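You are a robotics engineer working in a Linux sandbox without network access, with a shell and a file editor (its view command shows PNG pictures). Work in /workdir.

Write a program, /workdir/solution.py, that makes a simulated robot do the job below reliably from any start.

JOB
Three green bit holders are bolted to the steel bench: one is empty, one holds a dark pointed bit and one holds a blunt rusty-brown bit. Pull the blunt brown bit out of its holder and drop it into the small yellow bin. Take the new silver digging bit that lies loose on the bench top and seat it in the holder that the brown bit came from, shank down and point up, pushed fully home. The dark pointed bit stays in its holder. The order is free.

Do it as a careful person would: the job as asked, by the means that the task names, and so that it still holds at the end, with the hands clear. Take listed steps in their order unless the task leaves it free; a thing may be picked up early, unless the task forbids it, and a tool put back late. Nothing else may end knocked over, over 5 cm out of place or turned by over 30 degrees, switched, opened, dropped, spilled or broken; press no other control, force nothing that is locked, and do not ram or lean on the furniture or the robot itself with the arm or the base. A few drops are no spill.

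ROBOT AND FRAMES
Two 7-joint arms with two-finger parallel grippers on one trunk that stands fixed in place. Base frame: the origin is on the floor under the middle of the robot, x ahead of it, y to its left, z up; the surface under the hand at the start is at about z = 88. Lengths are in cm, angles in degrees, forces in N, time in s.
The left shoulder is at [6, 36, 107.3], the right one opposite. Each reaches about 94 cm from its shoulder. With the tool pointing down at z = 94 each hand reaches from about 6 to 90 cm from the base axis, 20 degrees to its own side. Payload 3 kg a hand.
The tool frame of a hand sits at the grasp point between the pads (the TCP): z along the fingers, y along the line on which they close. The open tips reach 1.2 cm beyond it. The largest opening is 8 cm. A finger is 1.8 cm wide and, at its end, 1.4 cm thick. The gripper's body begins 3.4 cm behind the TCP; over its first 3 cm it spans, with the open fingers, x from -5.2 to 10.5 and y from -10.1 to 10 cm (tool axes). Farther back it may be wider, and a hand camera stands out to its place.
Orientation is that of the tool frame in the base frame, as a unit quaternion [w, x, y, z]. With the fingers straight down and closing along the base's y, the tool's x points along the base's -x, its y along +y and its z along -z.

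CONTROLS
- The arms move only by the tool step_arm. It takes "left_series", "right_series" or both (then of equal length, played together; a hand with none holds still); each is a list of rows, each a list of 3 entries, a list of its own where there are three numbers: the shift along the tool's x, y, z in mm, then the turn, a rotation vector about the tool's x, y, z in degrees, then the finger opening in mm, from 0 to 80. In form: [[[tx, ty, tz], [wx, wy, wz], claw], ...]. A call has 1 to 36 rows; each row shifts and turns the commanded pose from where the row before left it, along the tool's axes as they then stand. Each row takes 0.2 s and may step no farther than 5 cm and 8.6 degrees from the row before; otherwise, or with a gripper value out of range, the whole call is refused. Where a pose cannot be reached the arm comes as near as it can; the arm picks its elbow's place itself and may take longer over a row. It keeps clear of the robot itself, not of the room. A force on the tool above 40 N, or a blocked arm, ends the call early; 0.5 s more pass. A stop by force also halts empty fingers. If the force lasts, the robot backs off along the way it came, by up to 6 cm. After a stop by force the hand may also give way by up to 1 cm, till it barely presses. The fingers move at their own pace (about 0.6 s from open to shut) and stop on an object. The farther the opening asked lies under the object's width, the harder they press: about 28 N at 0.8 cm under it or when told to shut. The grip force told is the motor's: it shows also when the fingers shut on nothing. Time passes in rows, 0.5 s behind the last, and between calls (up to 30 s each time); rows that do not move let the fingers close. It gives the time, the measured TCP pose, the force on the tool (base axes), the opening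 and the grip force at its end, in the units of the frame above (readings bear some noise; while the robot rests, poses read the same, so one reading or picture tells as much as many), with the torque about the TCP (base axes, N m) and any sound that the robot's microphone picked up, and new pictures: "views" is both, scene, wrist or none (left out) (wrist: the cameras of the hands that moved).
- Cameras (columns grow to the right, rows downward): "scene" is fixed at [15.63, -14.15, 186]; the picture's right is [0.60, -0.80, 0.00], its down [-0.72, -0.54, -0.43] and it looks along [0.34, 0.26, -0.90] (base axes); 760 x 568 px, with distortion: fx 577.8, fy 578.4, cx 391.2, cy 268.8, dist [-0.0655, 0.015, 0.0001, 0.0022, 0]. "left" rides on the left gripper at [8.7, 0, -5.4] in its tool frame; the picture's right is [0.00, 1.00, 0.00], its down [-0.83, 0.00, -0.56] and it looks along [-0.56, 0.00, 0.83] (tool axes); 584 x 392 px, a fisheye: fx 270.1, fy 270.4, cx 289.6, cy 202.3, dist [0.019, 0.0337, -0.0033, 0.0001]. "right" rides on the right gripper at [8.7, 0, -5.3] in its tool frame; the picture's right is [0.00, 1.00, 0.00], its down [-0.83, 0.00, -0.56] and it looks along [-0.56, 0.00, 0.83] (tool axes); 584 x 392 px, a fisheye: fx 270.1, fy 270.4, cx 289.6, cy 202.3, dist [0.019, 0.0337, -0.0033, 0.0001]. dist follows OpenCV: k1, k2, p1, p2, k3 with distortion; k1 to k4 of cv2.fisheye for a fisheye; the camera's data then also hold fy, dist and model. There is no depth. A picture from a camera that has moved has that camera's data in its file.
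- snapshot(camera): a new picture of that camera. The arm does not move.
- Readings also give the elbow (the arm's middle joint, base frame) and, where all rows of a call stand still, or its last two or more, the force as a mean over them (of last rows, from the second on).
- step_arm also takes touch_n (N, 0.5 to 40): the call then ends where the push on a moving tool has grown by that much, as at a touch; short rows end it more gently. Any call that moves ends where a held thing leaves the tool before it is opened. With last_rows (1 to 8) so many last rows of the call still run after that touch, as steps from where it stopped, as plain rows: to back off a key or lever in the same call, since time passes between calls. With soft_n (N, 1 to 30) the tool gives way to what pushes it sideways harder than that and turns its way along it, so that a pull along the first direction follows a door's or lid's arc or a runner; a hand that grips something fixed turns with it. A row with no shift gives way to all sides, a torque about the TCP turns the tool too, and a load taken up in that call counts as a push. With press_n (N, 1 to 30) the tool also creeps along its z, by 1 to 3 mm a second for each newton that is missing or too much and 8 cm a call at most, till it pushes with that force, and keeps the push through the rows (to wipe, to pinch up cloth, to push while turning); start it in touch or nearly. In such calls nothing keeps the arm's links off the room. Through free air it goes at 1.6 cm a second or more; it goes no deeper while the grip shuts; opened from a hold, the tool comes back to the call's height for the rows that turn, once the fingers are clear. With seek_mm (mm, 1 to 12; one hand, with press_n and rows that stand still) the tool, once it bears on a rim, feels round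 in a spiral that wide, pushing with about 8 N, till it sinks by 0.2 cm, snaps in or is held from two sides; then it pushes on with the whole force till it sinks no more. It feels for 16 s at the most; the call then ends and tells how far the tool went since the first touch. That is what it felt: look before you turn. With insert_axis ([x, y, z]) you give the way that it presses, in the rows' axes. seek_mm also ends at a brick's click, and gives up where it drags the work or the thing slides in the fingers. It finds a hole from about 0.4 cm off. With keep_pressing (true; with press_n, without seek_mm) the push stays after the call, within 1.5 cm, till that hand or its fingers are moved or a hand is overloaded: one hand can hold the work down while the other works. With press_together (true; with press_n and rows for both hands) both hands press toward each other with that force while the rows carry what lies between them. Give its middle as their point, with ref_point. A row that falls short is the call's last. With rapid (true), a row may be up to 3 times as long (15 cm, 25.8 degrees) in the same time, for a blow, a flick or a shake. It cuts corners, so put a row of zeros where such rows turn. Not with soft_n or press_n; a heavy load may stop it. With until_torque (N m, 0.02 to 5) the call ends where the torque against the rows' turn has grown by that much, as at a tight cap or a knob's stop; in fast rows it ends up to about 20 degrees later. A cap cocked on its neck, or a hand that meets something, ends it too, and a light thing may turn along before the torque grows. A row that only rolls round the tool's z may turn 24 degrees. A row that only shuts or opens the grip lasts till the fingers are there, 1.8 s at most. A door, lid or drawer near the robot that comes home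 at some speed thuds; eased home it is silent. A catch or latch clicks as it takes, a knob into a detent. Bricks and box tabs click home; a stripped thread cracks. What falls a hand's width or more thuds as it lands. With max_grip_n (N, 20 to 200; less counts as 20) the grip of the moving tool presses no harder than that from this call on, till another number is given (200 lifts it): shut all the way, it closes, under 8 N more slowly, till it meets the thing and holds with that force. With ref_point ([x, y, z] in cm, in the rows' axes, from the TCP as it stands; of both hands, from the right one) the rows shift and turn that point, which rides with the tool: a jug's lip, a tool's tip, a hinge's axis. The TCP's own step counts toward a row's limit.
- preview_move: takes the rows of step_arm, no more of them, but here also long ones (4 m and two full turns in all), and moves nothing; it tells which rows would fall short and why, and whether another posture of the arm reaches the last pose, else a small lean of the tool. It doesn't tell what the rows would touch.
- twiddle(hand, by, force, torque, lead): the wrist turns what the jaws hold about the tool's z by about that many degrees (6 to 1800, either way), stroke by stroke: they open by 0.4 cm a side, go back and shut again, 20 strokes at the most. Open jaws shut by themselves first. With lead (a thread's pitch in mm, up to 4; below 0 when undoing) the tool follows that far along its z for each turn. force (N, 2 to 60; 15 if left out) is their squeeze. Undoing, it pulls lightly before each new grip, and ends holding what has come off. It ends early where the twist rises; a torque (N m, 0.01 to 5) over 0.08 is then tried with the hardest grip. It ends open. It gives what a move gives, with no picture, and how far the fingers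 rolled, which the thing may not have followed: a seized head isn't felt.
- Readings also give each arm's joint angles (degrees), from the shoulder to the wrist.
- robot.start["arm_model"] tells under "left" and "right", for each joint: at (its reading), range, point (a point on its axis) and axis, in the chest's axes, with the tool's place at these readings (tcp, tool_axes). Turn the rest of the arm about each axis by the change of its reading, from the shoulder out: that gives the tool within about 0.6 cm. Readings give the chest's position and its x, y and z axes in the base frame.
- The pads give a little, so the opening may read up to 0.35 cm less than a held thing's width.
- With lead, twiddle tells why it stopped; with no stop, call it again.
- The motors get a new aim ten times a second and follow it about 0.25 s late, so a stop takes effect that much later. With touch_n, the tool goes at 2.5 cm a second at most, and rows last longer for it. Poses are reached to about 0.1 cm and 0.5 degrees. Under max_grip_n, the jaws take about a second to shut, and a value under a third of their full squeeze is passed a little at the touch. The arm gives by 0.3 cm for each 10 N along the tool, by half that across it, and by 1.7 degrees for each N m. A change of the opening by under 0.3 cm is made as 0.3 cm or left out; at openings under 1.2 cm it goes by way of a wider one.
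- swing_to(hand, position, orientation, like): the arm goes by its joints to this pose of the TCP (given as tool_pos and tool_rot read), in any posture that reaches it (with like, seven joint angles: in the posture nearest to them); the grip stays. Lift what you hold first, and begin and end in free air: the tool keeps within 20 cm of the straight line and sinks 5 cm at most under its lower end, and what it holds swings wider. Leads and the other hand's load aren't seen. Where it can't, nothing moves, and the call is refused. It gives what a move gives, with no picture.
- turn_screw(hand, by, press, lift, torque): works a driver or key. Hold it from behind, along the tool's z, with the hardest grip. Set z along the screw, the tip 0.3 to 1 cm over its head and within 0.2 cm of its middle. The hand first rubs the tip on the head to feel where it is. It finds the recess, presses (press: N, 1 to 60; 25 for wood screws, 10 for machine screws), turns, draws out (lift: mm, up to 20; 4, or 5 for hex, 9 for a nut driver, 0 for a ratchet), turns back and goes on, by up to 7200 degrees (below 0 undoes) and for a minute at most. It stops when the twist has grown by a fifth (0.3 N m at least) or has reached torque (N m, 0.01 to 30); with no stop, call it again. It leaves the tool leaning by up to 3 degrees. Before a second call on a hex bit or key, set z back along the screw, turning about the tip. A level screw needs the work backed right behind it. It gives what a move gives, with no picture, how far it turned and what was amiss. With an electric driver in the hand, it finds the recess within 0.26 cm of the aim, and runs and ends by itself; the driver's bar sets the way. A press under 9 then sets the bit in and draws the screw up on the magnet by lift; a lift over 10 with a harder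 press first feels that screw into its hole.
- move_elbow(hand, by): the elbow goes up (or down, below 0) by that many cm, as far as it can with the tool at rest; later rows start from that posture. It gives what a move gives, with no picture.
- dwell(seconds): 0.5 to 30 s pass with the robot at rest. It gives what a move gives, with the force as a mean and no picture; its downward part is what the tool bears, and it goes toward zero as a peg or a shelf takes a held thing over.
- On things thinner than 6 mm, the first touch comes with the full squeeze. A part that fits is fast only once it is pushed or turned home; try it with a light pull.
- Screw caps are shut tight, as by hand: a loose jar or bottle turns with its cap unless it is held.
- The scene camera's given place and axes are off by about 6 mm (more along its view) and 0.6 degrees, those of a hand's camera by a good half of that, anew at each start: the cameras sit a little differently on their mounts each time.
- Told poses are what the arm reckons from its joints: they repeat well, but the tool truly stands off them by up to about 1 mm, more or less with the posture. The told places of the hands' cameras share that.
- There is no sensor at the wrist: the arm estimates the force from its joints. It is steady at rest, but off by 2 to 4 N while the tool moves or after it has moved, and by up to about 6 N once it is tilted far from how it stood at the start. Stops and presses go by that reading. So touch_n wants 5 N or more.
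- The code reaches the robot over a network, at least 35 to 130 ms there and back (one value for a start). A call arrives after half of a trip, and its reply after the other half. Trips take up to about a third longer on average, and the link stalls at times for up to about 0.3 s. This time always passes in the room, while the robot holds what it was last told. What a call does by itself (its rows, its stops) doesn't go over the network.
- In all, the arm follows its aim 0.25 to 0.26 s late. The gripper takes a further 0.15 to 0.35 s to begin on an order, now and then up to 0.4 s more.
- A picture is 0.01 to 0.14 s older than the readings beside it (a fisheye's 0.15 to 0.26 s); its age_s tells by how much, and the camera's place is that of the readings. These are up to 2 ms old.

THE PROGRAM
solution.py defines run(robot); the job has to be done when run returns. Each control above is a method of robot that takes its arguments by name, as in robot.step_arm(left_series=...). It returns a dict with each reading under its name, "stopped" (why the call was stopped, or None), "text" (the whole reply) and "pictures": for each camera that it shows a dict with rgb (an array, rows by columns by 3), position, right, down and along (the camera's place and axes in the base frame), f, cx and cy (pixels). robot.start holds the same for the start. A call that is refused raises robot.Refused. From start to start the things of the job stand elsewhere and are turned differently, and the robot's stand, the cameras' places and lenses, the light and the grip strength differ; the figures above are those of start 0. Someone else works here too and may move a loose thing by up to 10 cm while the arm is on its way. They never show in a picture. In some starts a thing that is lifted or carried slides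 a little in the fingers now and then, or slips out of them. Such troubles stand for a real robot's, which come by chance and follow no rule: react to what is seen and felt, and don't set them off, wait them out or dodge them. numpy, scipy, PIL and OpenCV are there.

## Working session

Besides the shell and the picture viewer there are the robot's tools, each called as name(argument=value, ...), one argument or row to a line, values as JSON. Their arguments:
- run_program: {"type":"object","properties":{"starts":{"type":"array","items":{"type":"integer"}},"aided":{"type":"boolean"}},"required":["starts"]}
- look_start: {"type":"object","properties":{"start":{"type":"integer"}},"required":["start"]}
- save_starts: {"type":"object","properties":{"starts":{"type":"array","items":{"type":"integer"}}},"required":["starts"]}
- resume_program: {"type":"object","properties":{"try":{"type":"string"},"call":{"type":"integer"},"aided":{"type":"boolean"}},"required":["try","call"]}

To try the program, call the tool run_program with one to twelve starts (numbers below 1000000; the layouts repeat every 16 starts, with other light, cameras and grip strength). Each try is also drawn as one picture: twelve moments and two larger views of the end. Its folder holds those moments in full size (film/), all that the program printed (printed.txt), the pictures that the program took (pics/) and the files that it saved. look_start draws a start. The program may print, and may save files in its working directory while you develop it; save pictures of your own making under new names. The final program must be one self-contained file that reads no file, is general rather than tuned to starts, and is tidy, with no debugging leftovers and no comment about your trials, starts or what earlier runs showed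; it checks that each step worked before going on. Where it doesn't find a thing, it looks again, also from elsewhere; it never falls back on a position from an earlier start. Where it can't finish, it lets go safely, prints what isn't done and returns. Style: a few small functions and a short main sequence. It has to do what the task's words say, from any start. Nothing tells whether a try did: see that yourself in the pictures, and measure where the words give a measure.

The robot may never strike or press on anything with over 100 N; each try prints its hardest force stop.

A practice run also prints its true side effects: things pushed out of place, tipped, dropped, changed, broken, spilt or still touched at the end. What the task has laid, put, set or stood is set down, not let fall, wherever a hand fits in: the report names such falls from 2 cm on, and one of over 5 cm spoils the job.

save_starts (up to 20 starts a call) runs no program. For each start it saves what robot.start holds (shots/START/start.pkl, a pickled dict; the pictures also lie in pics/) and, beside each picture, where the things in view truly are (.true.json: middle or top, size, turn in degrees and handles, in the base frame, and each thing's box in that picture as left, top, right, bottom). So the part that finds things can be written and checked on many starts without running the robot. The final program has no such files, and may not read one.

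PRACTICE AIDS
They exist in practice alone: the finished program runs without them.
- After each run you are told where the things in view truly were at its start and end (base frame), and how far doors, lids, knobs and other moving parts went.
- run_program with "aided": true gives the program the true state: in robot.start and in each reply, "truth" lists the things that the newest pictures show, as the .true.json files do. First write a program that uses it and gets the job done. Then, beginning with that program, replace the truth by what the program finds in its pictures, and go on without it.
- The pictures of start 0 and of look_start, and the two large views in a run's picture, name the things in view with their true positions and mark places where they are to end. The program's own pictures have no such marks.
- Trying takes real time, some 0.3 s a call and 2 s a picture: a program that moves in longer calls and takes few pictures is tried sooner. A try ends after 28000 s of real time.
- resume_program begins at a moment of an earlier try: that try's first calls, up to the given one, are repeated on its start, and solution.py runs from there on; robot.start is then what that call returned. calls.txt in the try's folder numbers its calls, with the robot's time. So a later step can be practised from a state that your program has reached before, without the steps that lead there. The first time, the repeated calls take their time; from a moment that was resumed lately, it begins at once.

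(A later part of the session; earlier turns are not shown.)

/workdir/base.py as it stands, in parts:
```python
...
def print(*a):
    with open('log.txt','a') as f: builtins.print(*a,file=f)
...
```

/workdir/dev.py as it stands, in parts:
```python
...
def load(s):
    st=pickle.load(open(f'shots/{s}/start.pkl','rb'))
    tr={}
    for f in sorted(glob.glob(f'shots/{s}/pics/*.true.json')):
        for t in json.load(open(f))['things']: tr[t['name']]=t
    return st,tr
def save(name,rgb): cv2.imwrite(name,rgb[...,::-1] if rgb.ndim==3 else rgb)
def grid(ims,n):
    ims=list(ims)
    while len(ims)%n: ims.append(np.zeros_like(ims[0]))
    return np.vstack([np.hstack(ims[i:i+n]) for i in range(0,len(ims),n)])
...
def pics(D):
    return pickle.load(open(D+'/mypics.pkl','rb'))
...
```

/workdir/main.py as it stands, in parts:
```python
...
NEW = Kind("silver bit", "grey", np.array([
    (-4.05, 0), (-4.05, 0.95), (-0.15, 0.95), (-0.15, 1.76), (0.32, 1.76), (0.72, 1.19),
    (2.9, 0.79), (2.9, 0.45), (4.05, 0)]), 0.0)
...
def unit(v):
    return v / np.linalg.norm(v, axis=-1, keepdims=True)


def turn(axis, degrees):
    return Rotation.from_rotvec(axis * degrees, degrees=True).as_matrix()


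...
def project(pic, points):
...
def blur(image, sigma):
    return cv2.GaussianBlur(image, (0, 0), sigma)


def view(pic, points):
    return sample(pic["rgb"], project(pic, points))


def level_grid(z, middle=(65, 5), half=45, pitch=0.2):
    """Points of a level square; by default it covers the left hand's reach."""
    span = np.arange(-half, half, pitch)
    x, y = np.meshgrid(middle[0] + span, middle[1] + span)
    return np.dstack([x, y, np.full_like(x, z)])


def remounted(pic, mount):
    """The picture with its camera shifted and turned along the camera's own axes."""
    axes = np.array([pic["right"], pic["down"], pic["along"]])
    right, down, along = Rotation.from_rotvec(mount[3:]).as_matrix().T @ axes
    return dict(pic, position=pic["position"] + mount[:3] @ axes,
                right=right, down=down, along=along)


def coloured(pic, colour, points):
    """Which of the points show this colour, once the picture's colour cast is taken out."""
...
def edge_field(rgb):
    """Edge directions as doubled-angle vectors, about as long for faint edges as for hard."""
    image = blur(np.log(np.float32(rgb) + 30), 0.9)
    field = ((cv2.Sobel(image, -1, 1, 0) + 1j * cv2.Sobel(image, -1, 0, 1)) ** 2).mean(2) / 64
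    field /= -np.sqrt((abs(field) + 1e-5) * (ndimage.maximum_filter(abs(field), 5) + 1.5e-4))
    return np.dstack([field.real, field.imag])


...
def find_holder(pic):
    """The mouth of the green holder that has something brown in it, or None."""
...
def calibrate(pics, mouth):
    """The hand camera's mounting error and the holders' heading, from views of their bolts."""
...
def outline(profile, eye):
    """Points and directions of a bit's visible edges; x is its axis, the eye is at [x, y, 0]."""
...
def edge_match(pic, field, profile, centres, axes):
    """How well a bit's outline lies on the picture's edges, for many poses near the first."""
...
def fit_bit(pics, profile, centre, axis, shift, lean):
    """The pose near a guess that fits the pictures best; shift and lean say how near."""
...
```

View /workdir/v/a.png

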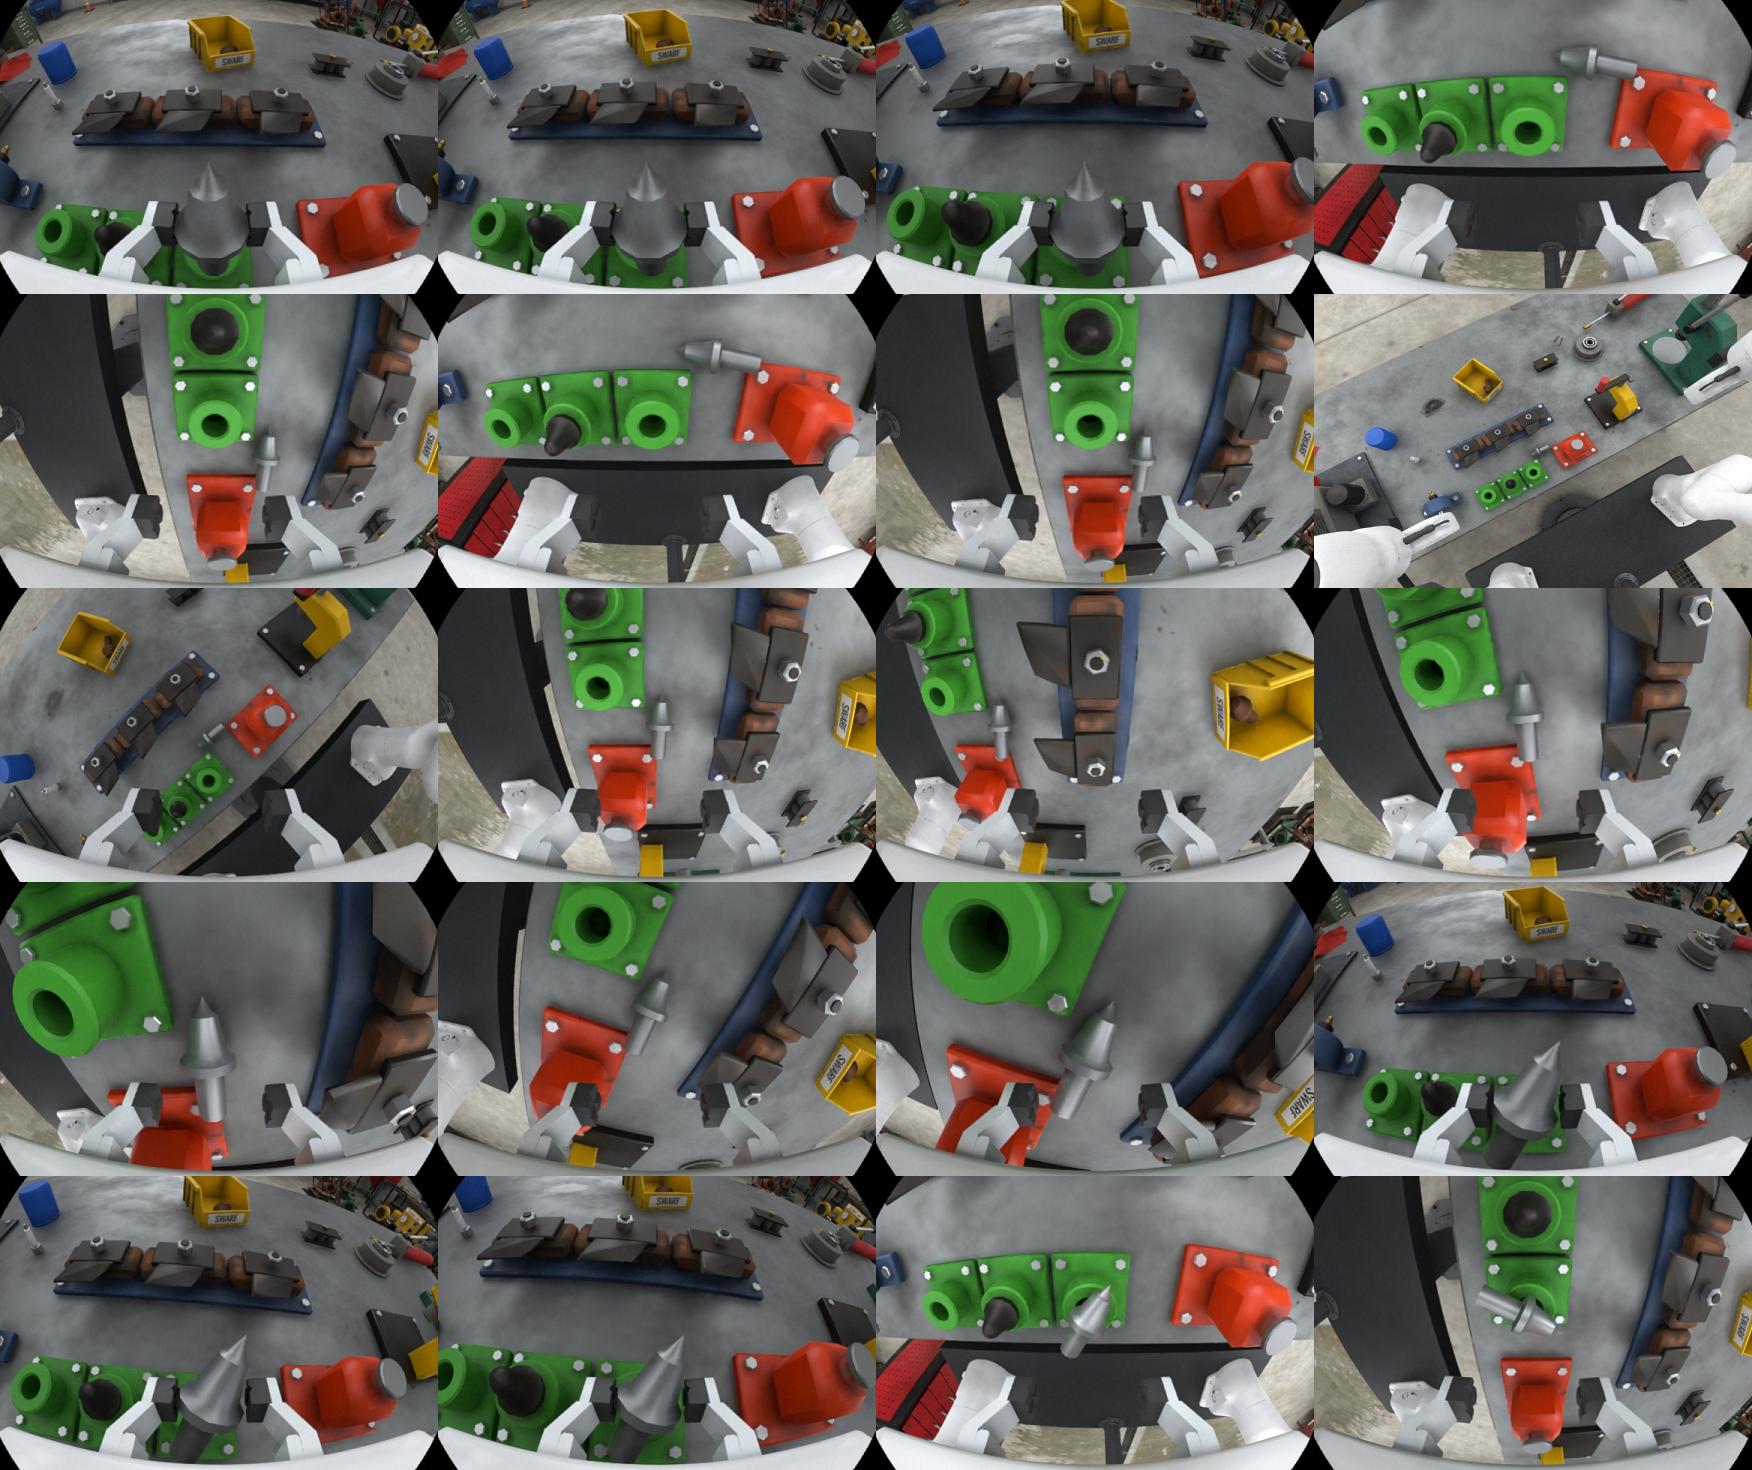

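```bash
cd /workdir && cat > mk.py <<'E'
import dev,glob,pickle,re,sys,os
from main import *
out=pickle.load(open('bench.pkl','rb')) if os.path.exists('bench.pkl') else {}
for D in sorted(glob.glob('runs/0*')):
    if D<'runs/005' or D in out or not os.path.exists(D+'/mypics.pkl'): continue
    P=dev.pics(D); W=[p for p in P if p['cam']=='left']
    try: m,h=calibrate(W[:5],find_holder(P[0]))
    except Exception as e: print(D,e); continue
    hand=[];ly=[]
    for i,p in enumerate(P):
        if p['cam']!='left': continue
        q=remounted(p,m); R=Rotation.from_quat(np.roll(p['rot'],-1)).as_matrix(); q['R']=R; q['pos']=np.array(p['pos']); q['i']=i
        if R[2,2]>-.55 and p['pos'][0]<50 and p['pos'][2]<104: hand.append(q)
        elif not hand and p['pos'][1]<0 and R[1,0]>.9 and i>9: ly.append(q)
        elif not hand and 121<p['pos'][2]<124: ly.append(q)
    mouth=np.round(find_holder(remounted(W[0],m)))
    out[D]=dict(hand=hand,ly=ly,true=np.array([mouth[0]+21,mouth[1]-20.9,89.6]))
    print(D[5:],len(hand),len(ly),end='; ')
pickle.dump(out,open('bench.pkl','wb'))
E
python3 mk.py
cat >> dev.py <<'E'
def draw(pic,profile,bit,size=300,half=None):
    import main as M
    c,a=bit[0],bit[1]; side=M.unit(np.cross(a,pic['position']-c)); F=np.array([a,np.cross(side,a),side])
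    uv=project(pic,c+M.outline(profile,F@(pic['position']-c))[0]@F)
    m=(uv.max(0)+uv.min(0))/2; half=half or np.ptp(uv,axis=0).max()*.65; k=size/2/half
    im=cv2.warpAffine(pic['rgb'],np.array([[k,0,size/2-k*m[0]],[0,k,size/2-k*m[1]]]),(size,size),flags=cv2.INTER_CUBIC)
    im=(255*(im/255)**.7).astype(np.uint8)
    for q in (uv-m)*k+size/2: cv2.circle(im,tuple(int(round(x)) for x in q),1,(255,0,255),-1)
    return im
E
python3 - <<'E'
import pickle,dev
from main import *
B=pickle.load(open('bench.pkl','rb')); b=B['runs/010_start108']
ims=[];ims2=[]
for q in b['ly']:
    f=edge_field(q['rgb'])
    print([edge_match(q,blur(f,.8),NEW.profile,b['true'][None],a[None])[0].round(2) for a in (Y,turn(X,20)@Y)])
    ims.append(dev.draw(q,NEW.profile,(b['true'],Y),300))
    ims2.append(dev.draw(dict(q,rgb=np.uint8(np.dstack([np.hypot(f[...,0],f[...,1])**1.4*255]*3))),NEW.profile,(b['true'],Y),300))
q=b['hand'][0]; bit=fit_bit([q],NEW.profile,q['pos'],q['R'][:,0],.3,5); print(bit.score,(bit.centre-q['pos'])@q['R'],bit.axis@q['R']); f=edge_field(q['rgb'])
ims.append(dev.draw(q,NEW.profile,bit)); ims2.append(dev.draw(dict(q,rgb=np.uint8(np.dstack([np.hypot(f[...,0],f[...,1])**1.4*255]*3))),NEW.profile,bit))
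dev.save('v/a.png',dev.grid(ims+ims2,6))
E
```

```text
Traceback (most recent call last):
  File "/workdir/mk.py", line 12, in <module>
    q=remounted(p,m); R=Rotation.from_quat(np.roll(p['rot'],-1)).as_matrix(); q['R']=R; q['pos']=np.array(p['pos']); q['i']=i
                                                   ~^^^^^^^
KeyError: 'rot'
Traceback (most recent call last):
  File "<stdin>", line 3, in <module>
FileNotFoundError: [Errno 2] No such file or directory: 'bench.pkl'
```

View /workdir/v/a.png

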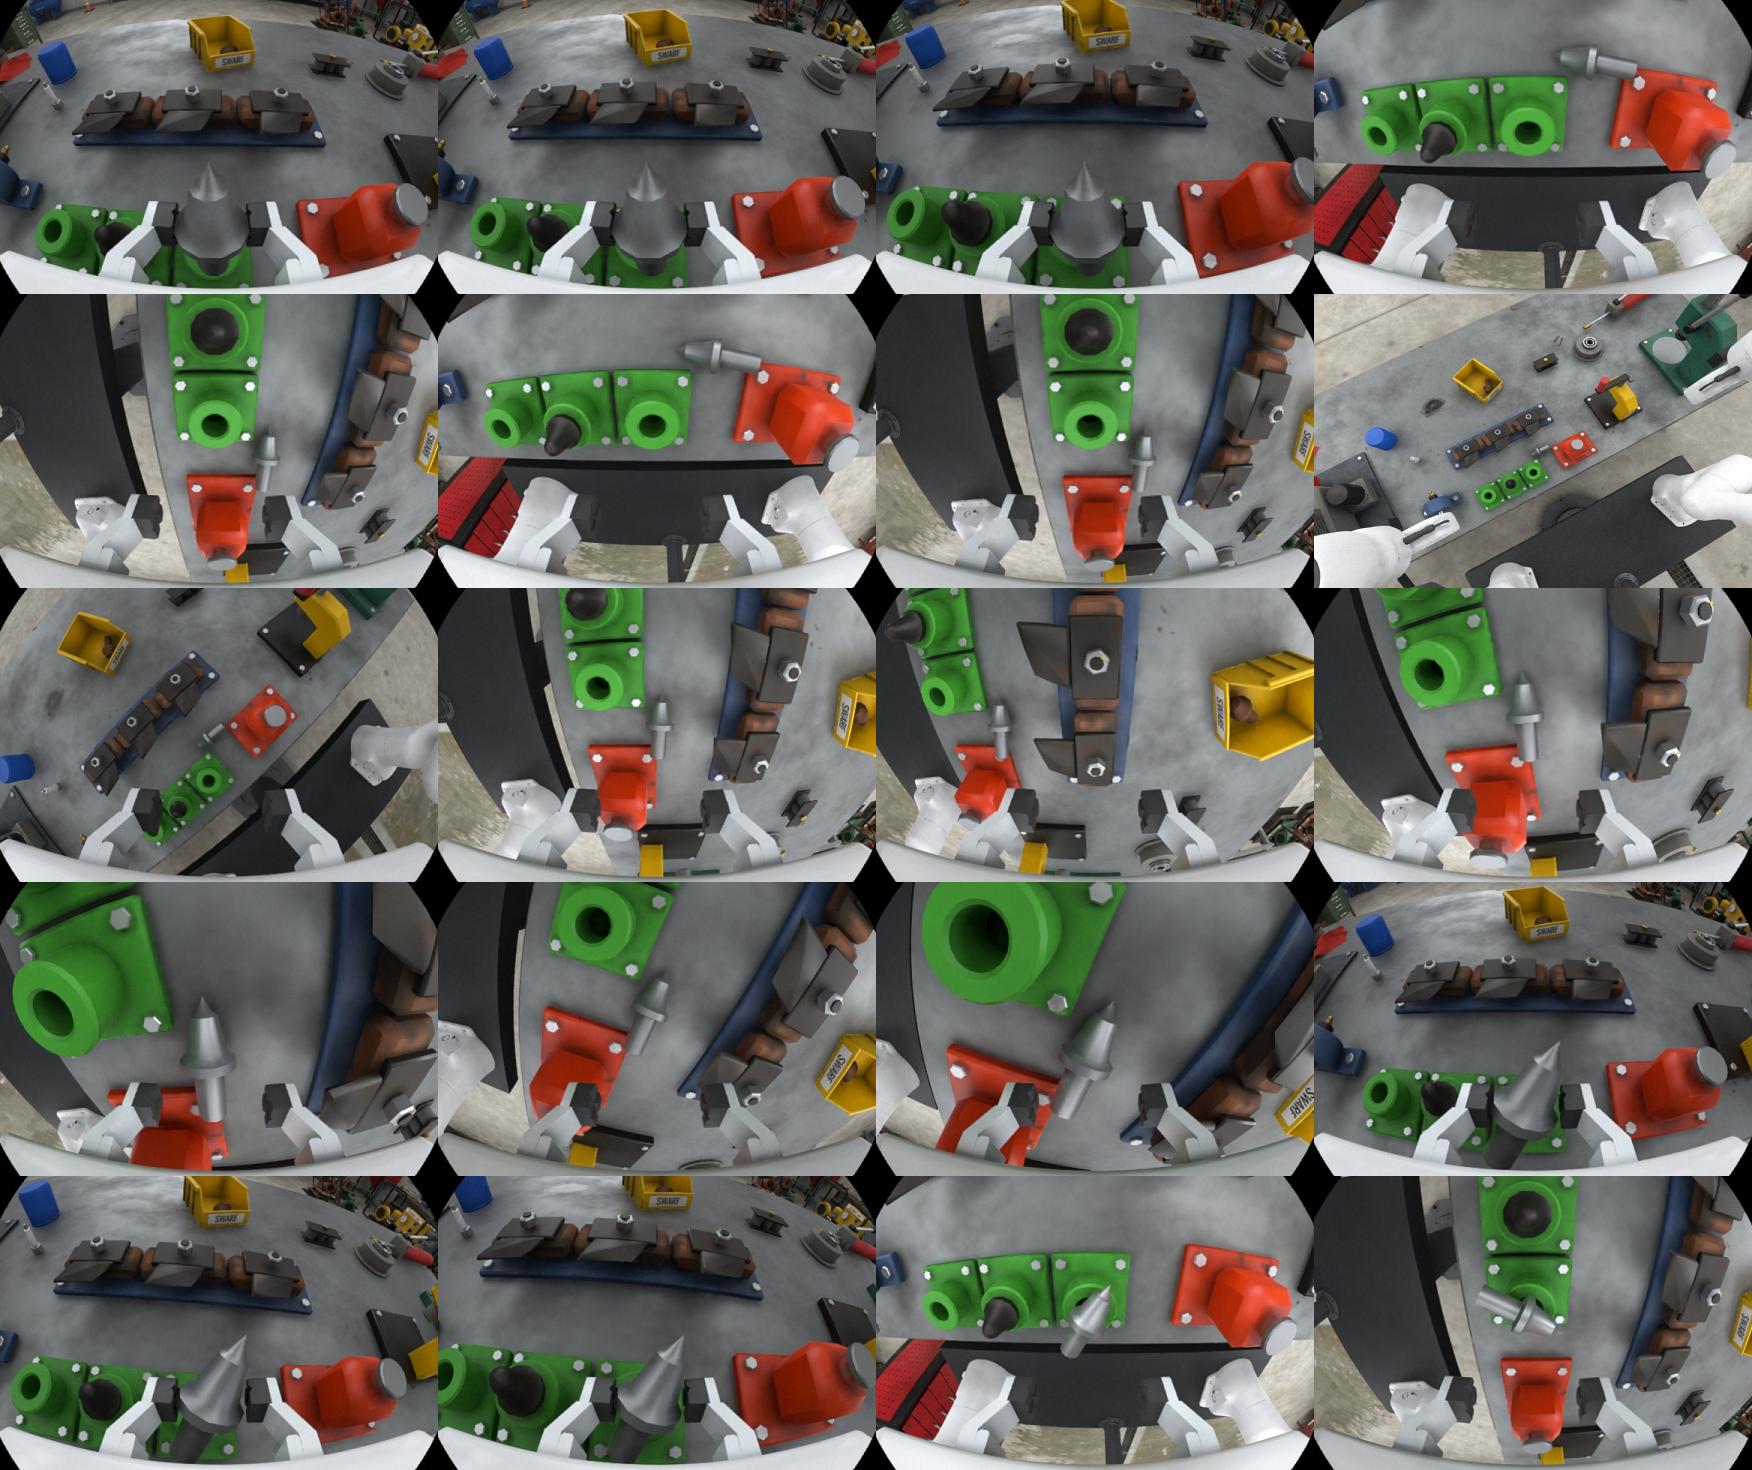

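```bash
cd /workdir && sed -i "s#D<'runs/005'#D<'runs/009'#" mk.py && python3 mk.py && python3 - <<'E'
import pickle,dev
from main import *
print(dev.pics('runs/006_start4')[19].keys())
B=pickle.load(open('bench.pkl','rb')); b=B['runs/010_start108']
ims=[];ims2=[]
for q in b['ly']:
    f=edge_field(q['rgb'])
    print([edge_match(q,blur(f,.8),NEW.profile,b['true'][None],a[None])[0].round(2) for a in (Y,turn(X,20)@Y)])
    ims.append(dev.draw(q,NEW.profile,(b['true'],Y),300))
    ims2.append(dev.draw(dict(q,rgb=np.uint8(np.dstack([np.hypot(f[...,0],f[...,1])**1.4*255]*3))),NEW.profile,(b['true'],Y),300))
q=b['hand'][0]; bit=fit_bit([q],NEW.profile,q['pos'],q['R'][:,0],.3,5); print(bit.score,(bit.centre-q['pos'])@q['R'],bit.axis@q['R']); f=edge_field(q['rgb'])
ims.append(dev.draw(q,NEW.profile,bit)); ims2.append(dev.draw(dict(q,rgb=np.uint8(np.dstack([np.hypot(f[...,0],f[...,1])**1.4*255]*3))),NEW.profile,bit))
dev.save('v/a.png',dev.grid(ims+ims2,6))
E
```

```text
009_start14 3 5; 009_start15 3 5; 009_start17 3 5; 009_start19 3 5; 010_start100 3 5; 010_start101 3 5; 010_start102 3 5; 010_start103 3 5; 010_start104 3 5; 010_start105 3 5; 010_start106 3 5; runs/010_start107 'NoneType' object is not subscriptable
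010_start108 6 5; 010_start109 3 5; 010_start110 3 5; 010_start111 3 5; dict_keys(['position', 'right', 'down', 'along', 'f', 'cx', 'cy', 'fy', 'dist', 'model', 'age_s', 'rgb', 'cam', 'left', 'right_pose', 'widths', 'truth', 'tag'])
[np.float64(0.08), np.float64(0.16)]
[np.float64(0.34), np.float64(0.23)]
[np.float64(0.18), np.float64(0.08)]
[np.float64(0.38), np.float64(0.22)]
[np.float64(0.35), np.float64(0.14)]
0.4920528793088106 [ 0.17508852 -0.03531327  0.06772828] [ 9.99921587e-01 -1.24927524e-02  8.67003766e-04]
```

View /workdir/v/a.png

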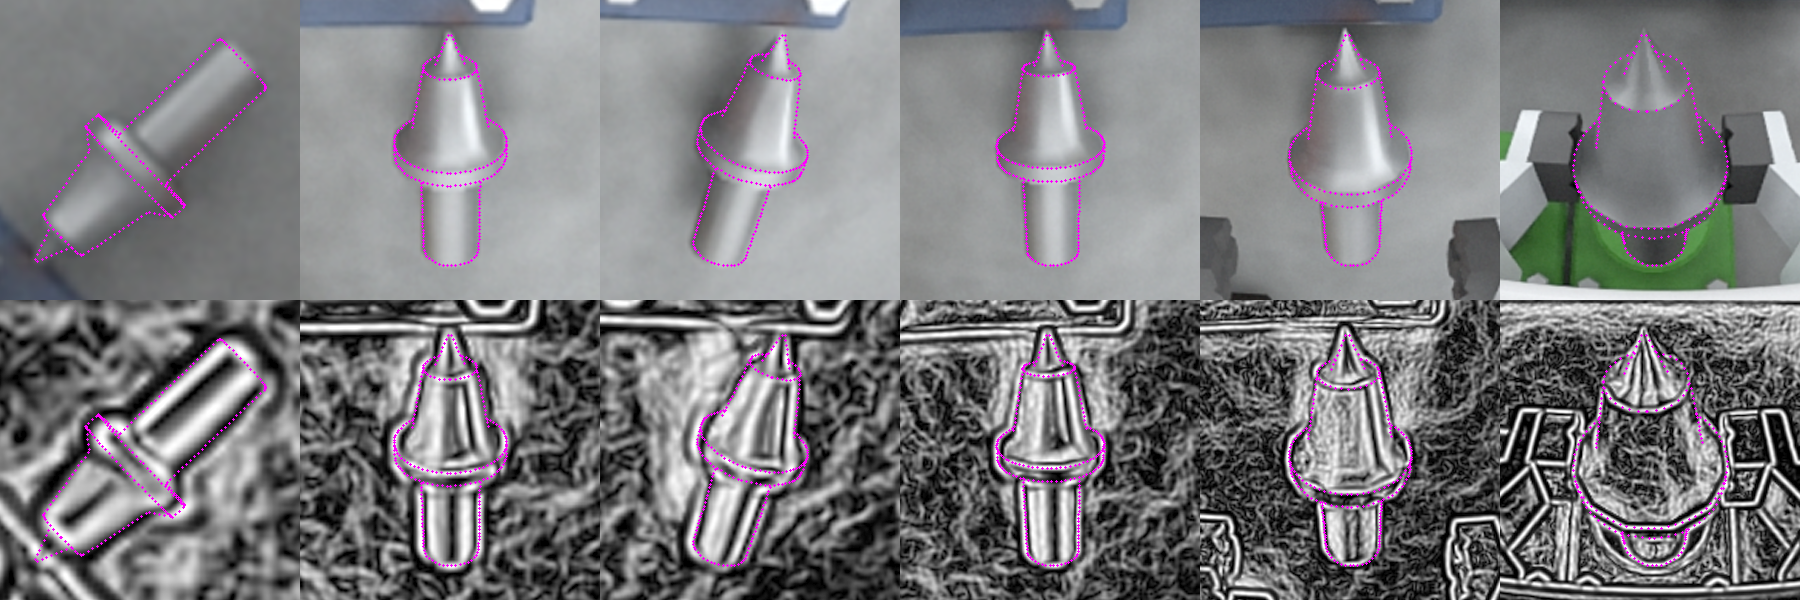

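```bash
cd /workdir && head -20 runs/010_start107/log.txt | cut -c1-100; python3 - <<'E'
import dev
from main import *
P=dev.pics('runs/010_start107'); p=P[0]
g=level_grid(93.7,(33,15),16,.08)
m=np.dstack([coloured(p,'brown',g),coloured(p,'green',g),coloured(p,'grey',g)])*255
dev.save('v/b.png',np.hstack([np.uint8(view(p,g)),np.uint8(m),cv2.resize(p['rgb'],(535,400))]))
E
```

```text
1.2   step r 3 {} [57.44, -8.11, 129.99] F [1.4, -0.1, -0.8] w 5.99 q [24, 8, 5, 74, -1, 98, 29] 
4.1   step r 12 {} [31.97, -34.09, 136.03] F [0.9, 0.0, -0.9] w 5.99 q [18, -44, -6, 114, -5, 110, 1
6.1   step l 7 {} [31.94, 34.02, 135.99] F [-2.7, -1.1, 0.0] w 5.99 q [-1, -44, 3, 114, 2, 110, 1] 
7.2   pic 0 scene
7.2 find_holder None
8.2   step l 1 {} [31.97, 33.99, 136.01] F [-1.9, -0.9, 0.0] w 5.99 q [-1, -44, 3, 114, 2, 110, 1] 
9.2   pic 1 scene
9.2 find_holder None
12.4   step l 12 {} [35.22, 25.53, 129.39] F [-3.5, -0.8, 0.9] w 5.99 q [29, -42, -5, 123, -4, 98, -
16.2   step l 16 {} [38.39, 17.12, 122.63] F [-5.1, -0.2, 0.2] w 5.99 q [61, -58, -22, 151, -32, 54,
17.3   pic 2 left
17.3 find_holder [33.14 11.72 92.7 ]
21.0   step l 15 {} [37.1, 14.43, 122.74] F [-4.0, -1.0, 1.9] w 5.99 q [38, -32, -2, 127, -1, 85, -6
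24.1   step l 13 {} [36.16, 11.76, 122.61] F [-1.0, -2.0, 1.5] w 5.99 q [21, -14, 7, 110, 16, 111, 3
25.5   step l 4 {} [35.93, 11.74, 111.62] F [-3.3, 1.3, 2.5] w 5.99 q [22, -14, 9, 125, 16, 95, 27] 
26.6   pic 3 left
28.0   step l 4 {} [32.33, 11.74, 104.99] F [-1.2, -0.3, -0.4] w 5.99 q [26, -34, 16, 154, 10, 60, 3
29.0   step l 2 {} [32.33, 11.7, 101.37] F [-2.0, 0.9, 1.1] w 5.99 q [26, -31, 17, 157, 11, 54, 34] 
30.1   pic 4 left
31.1   step l 2 {} [32.32, 11.71, 104.99] F [-2.5, -0.3, -0.6] w 5.99 q [26, -34, 16, 154, 11, 60, 3
```

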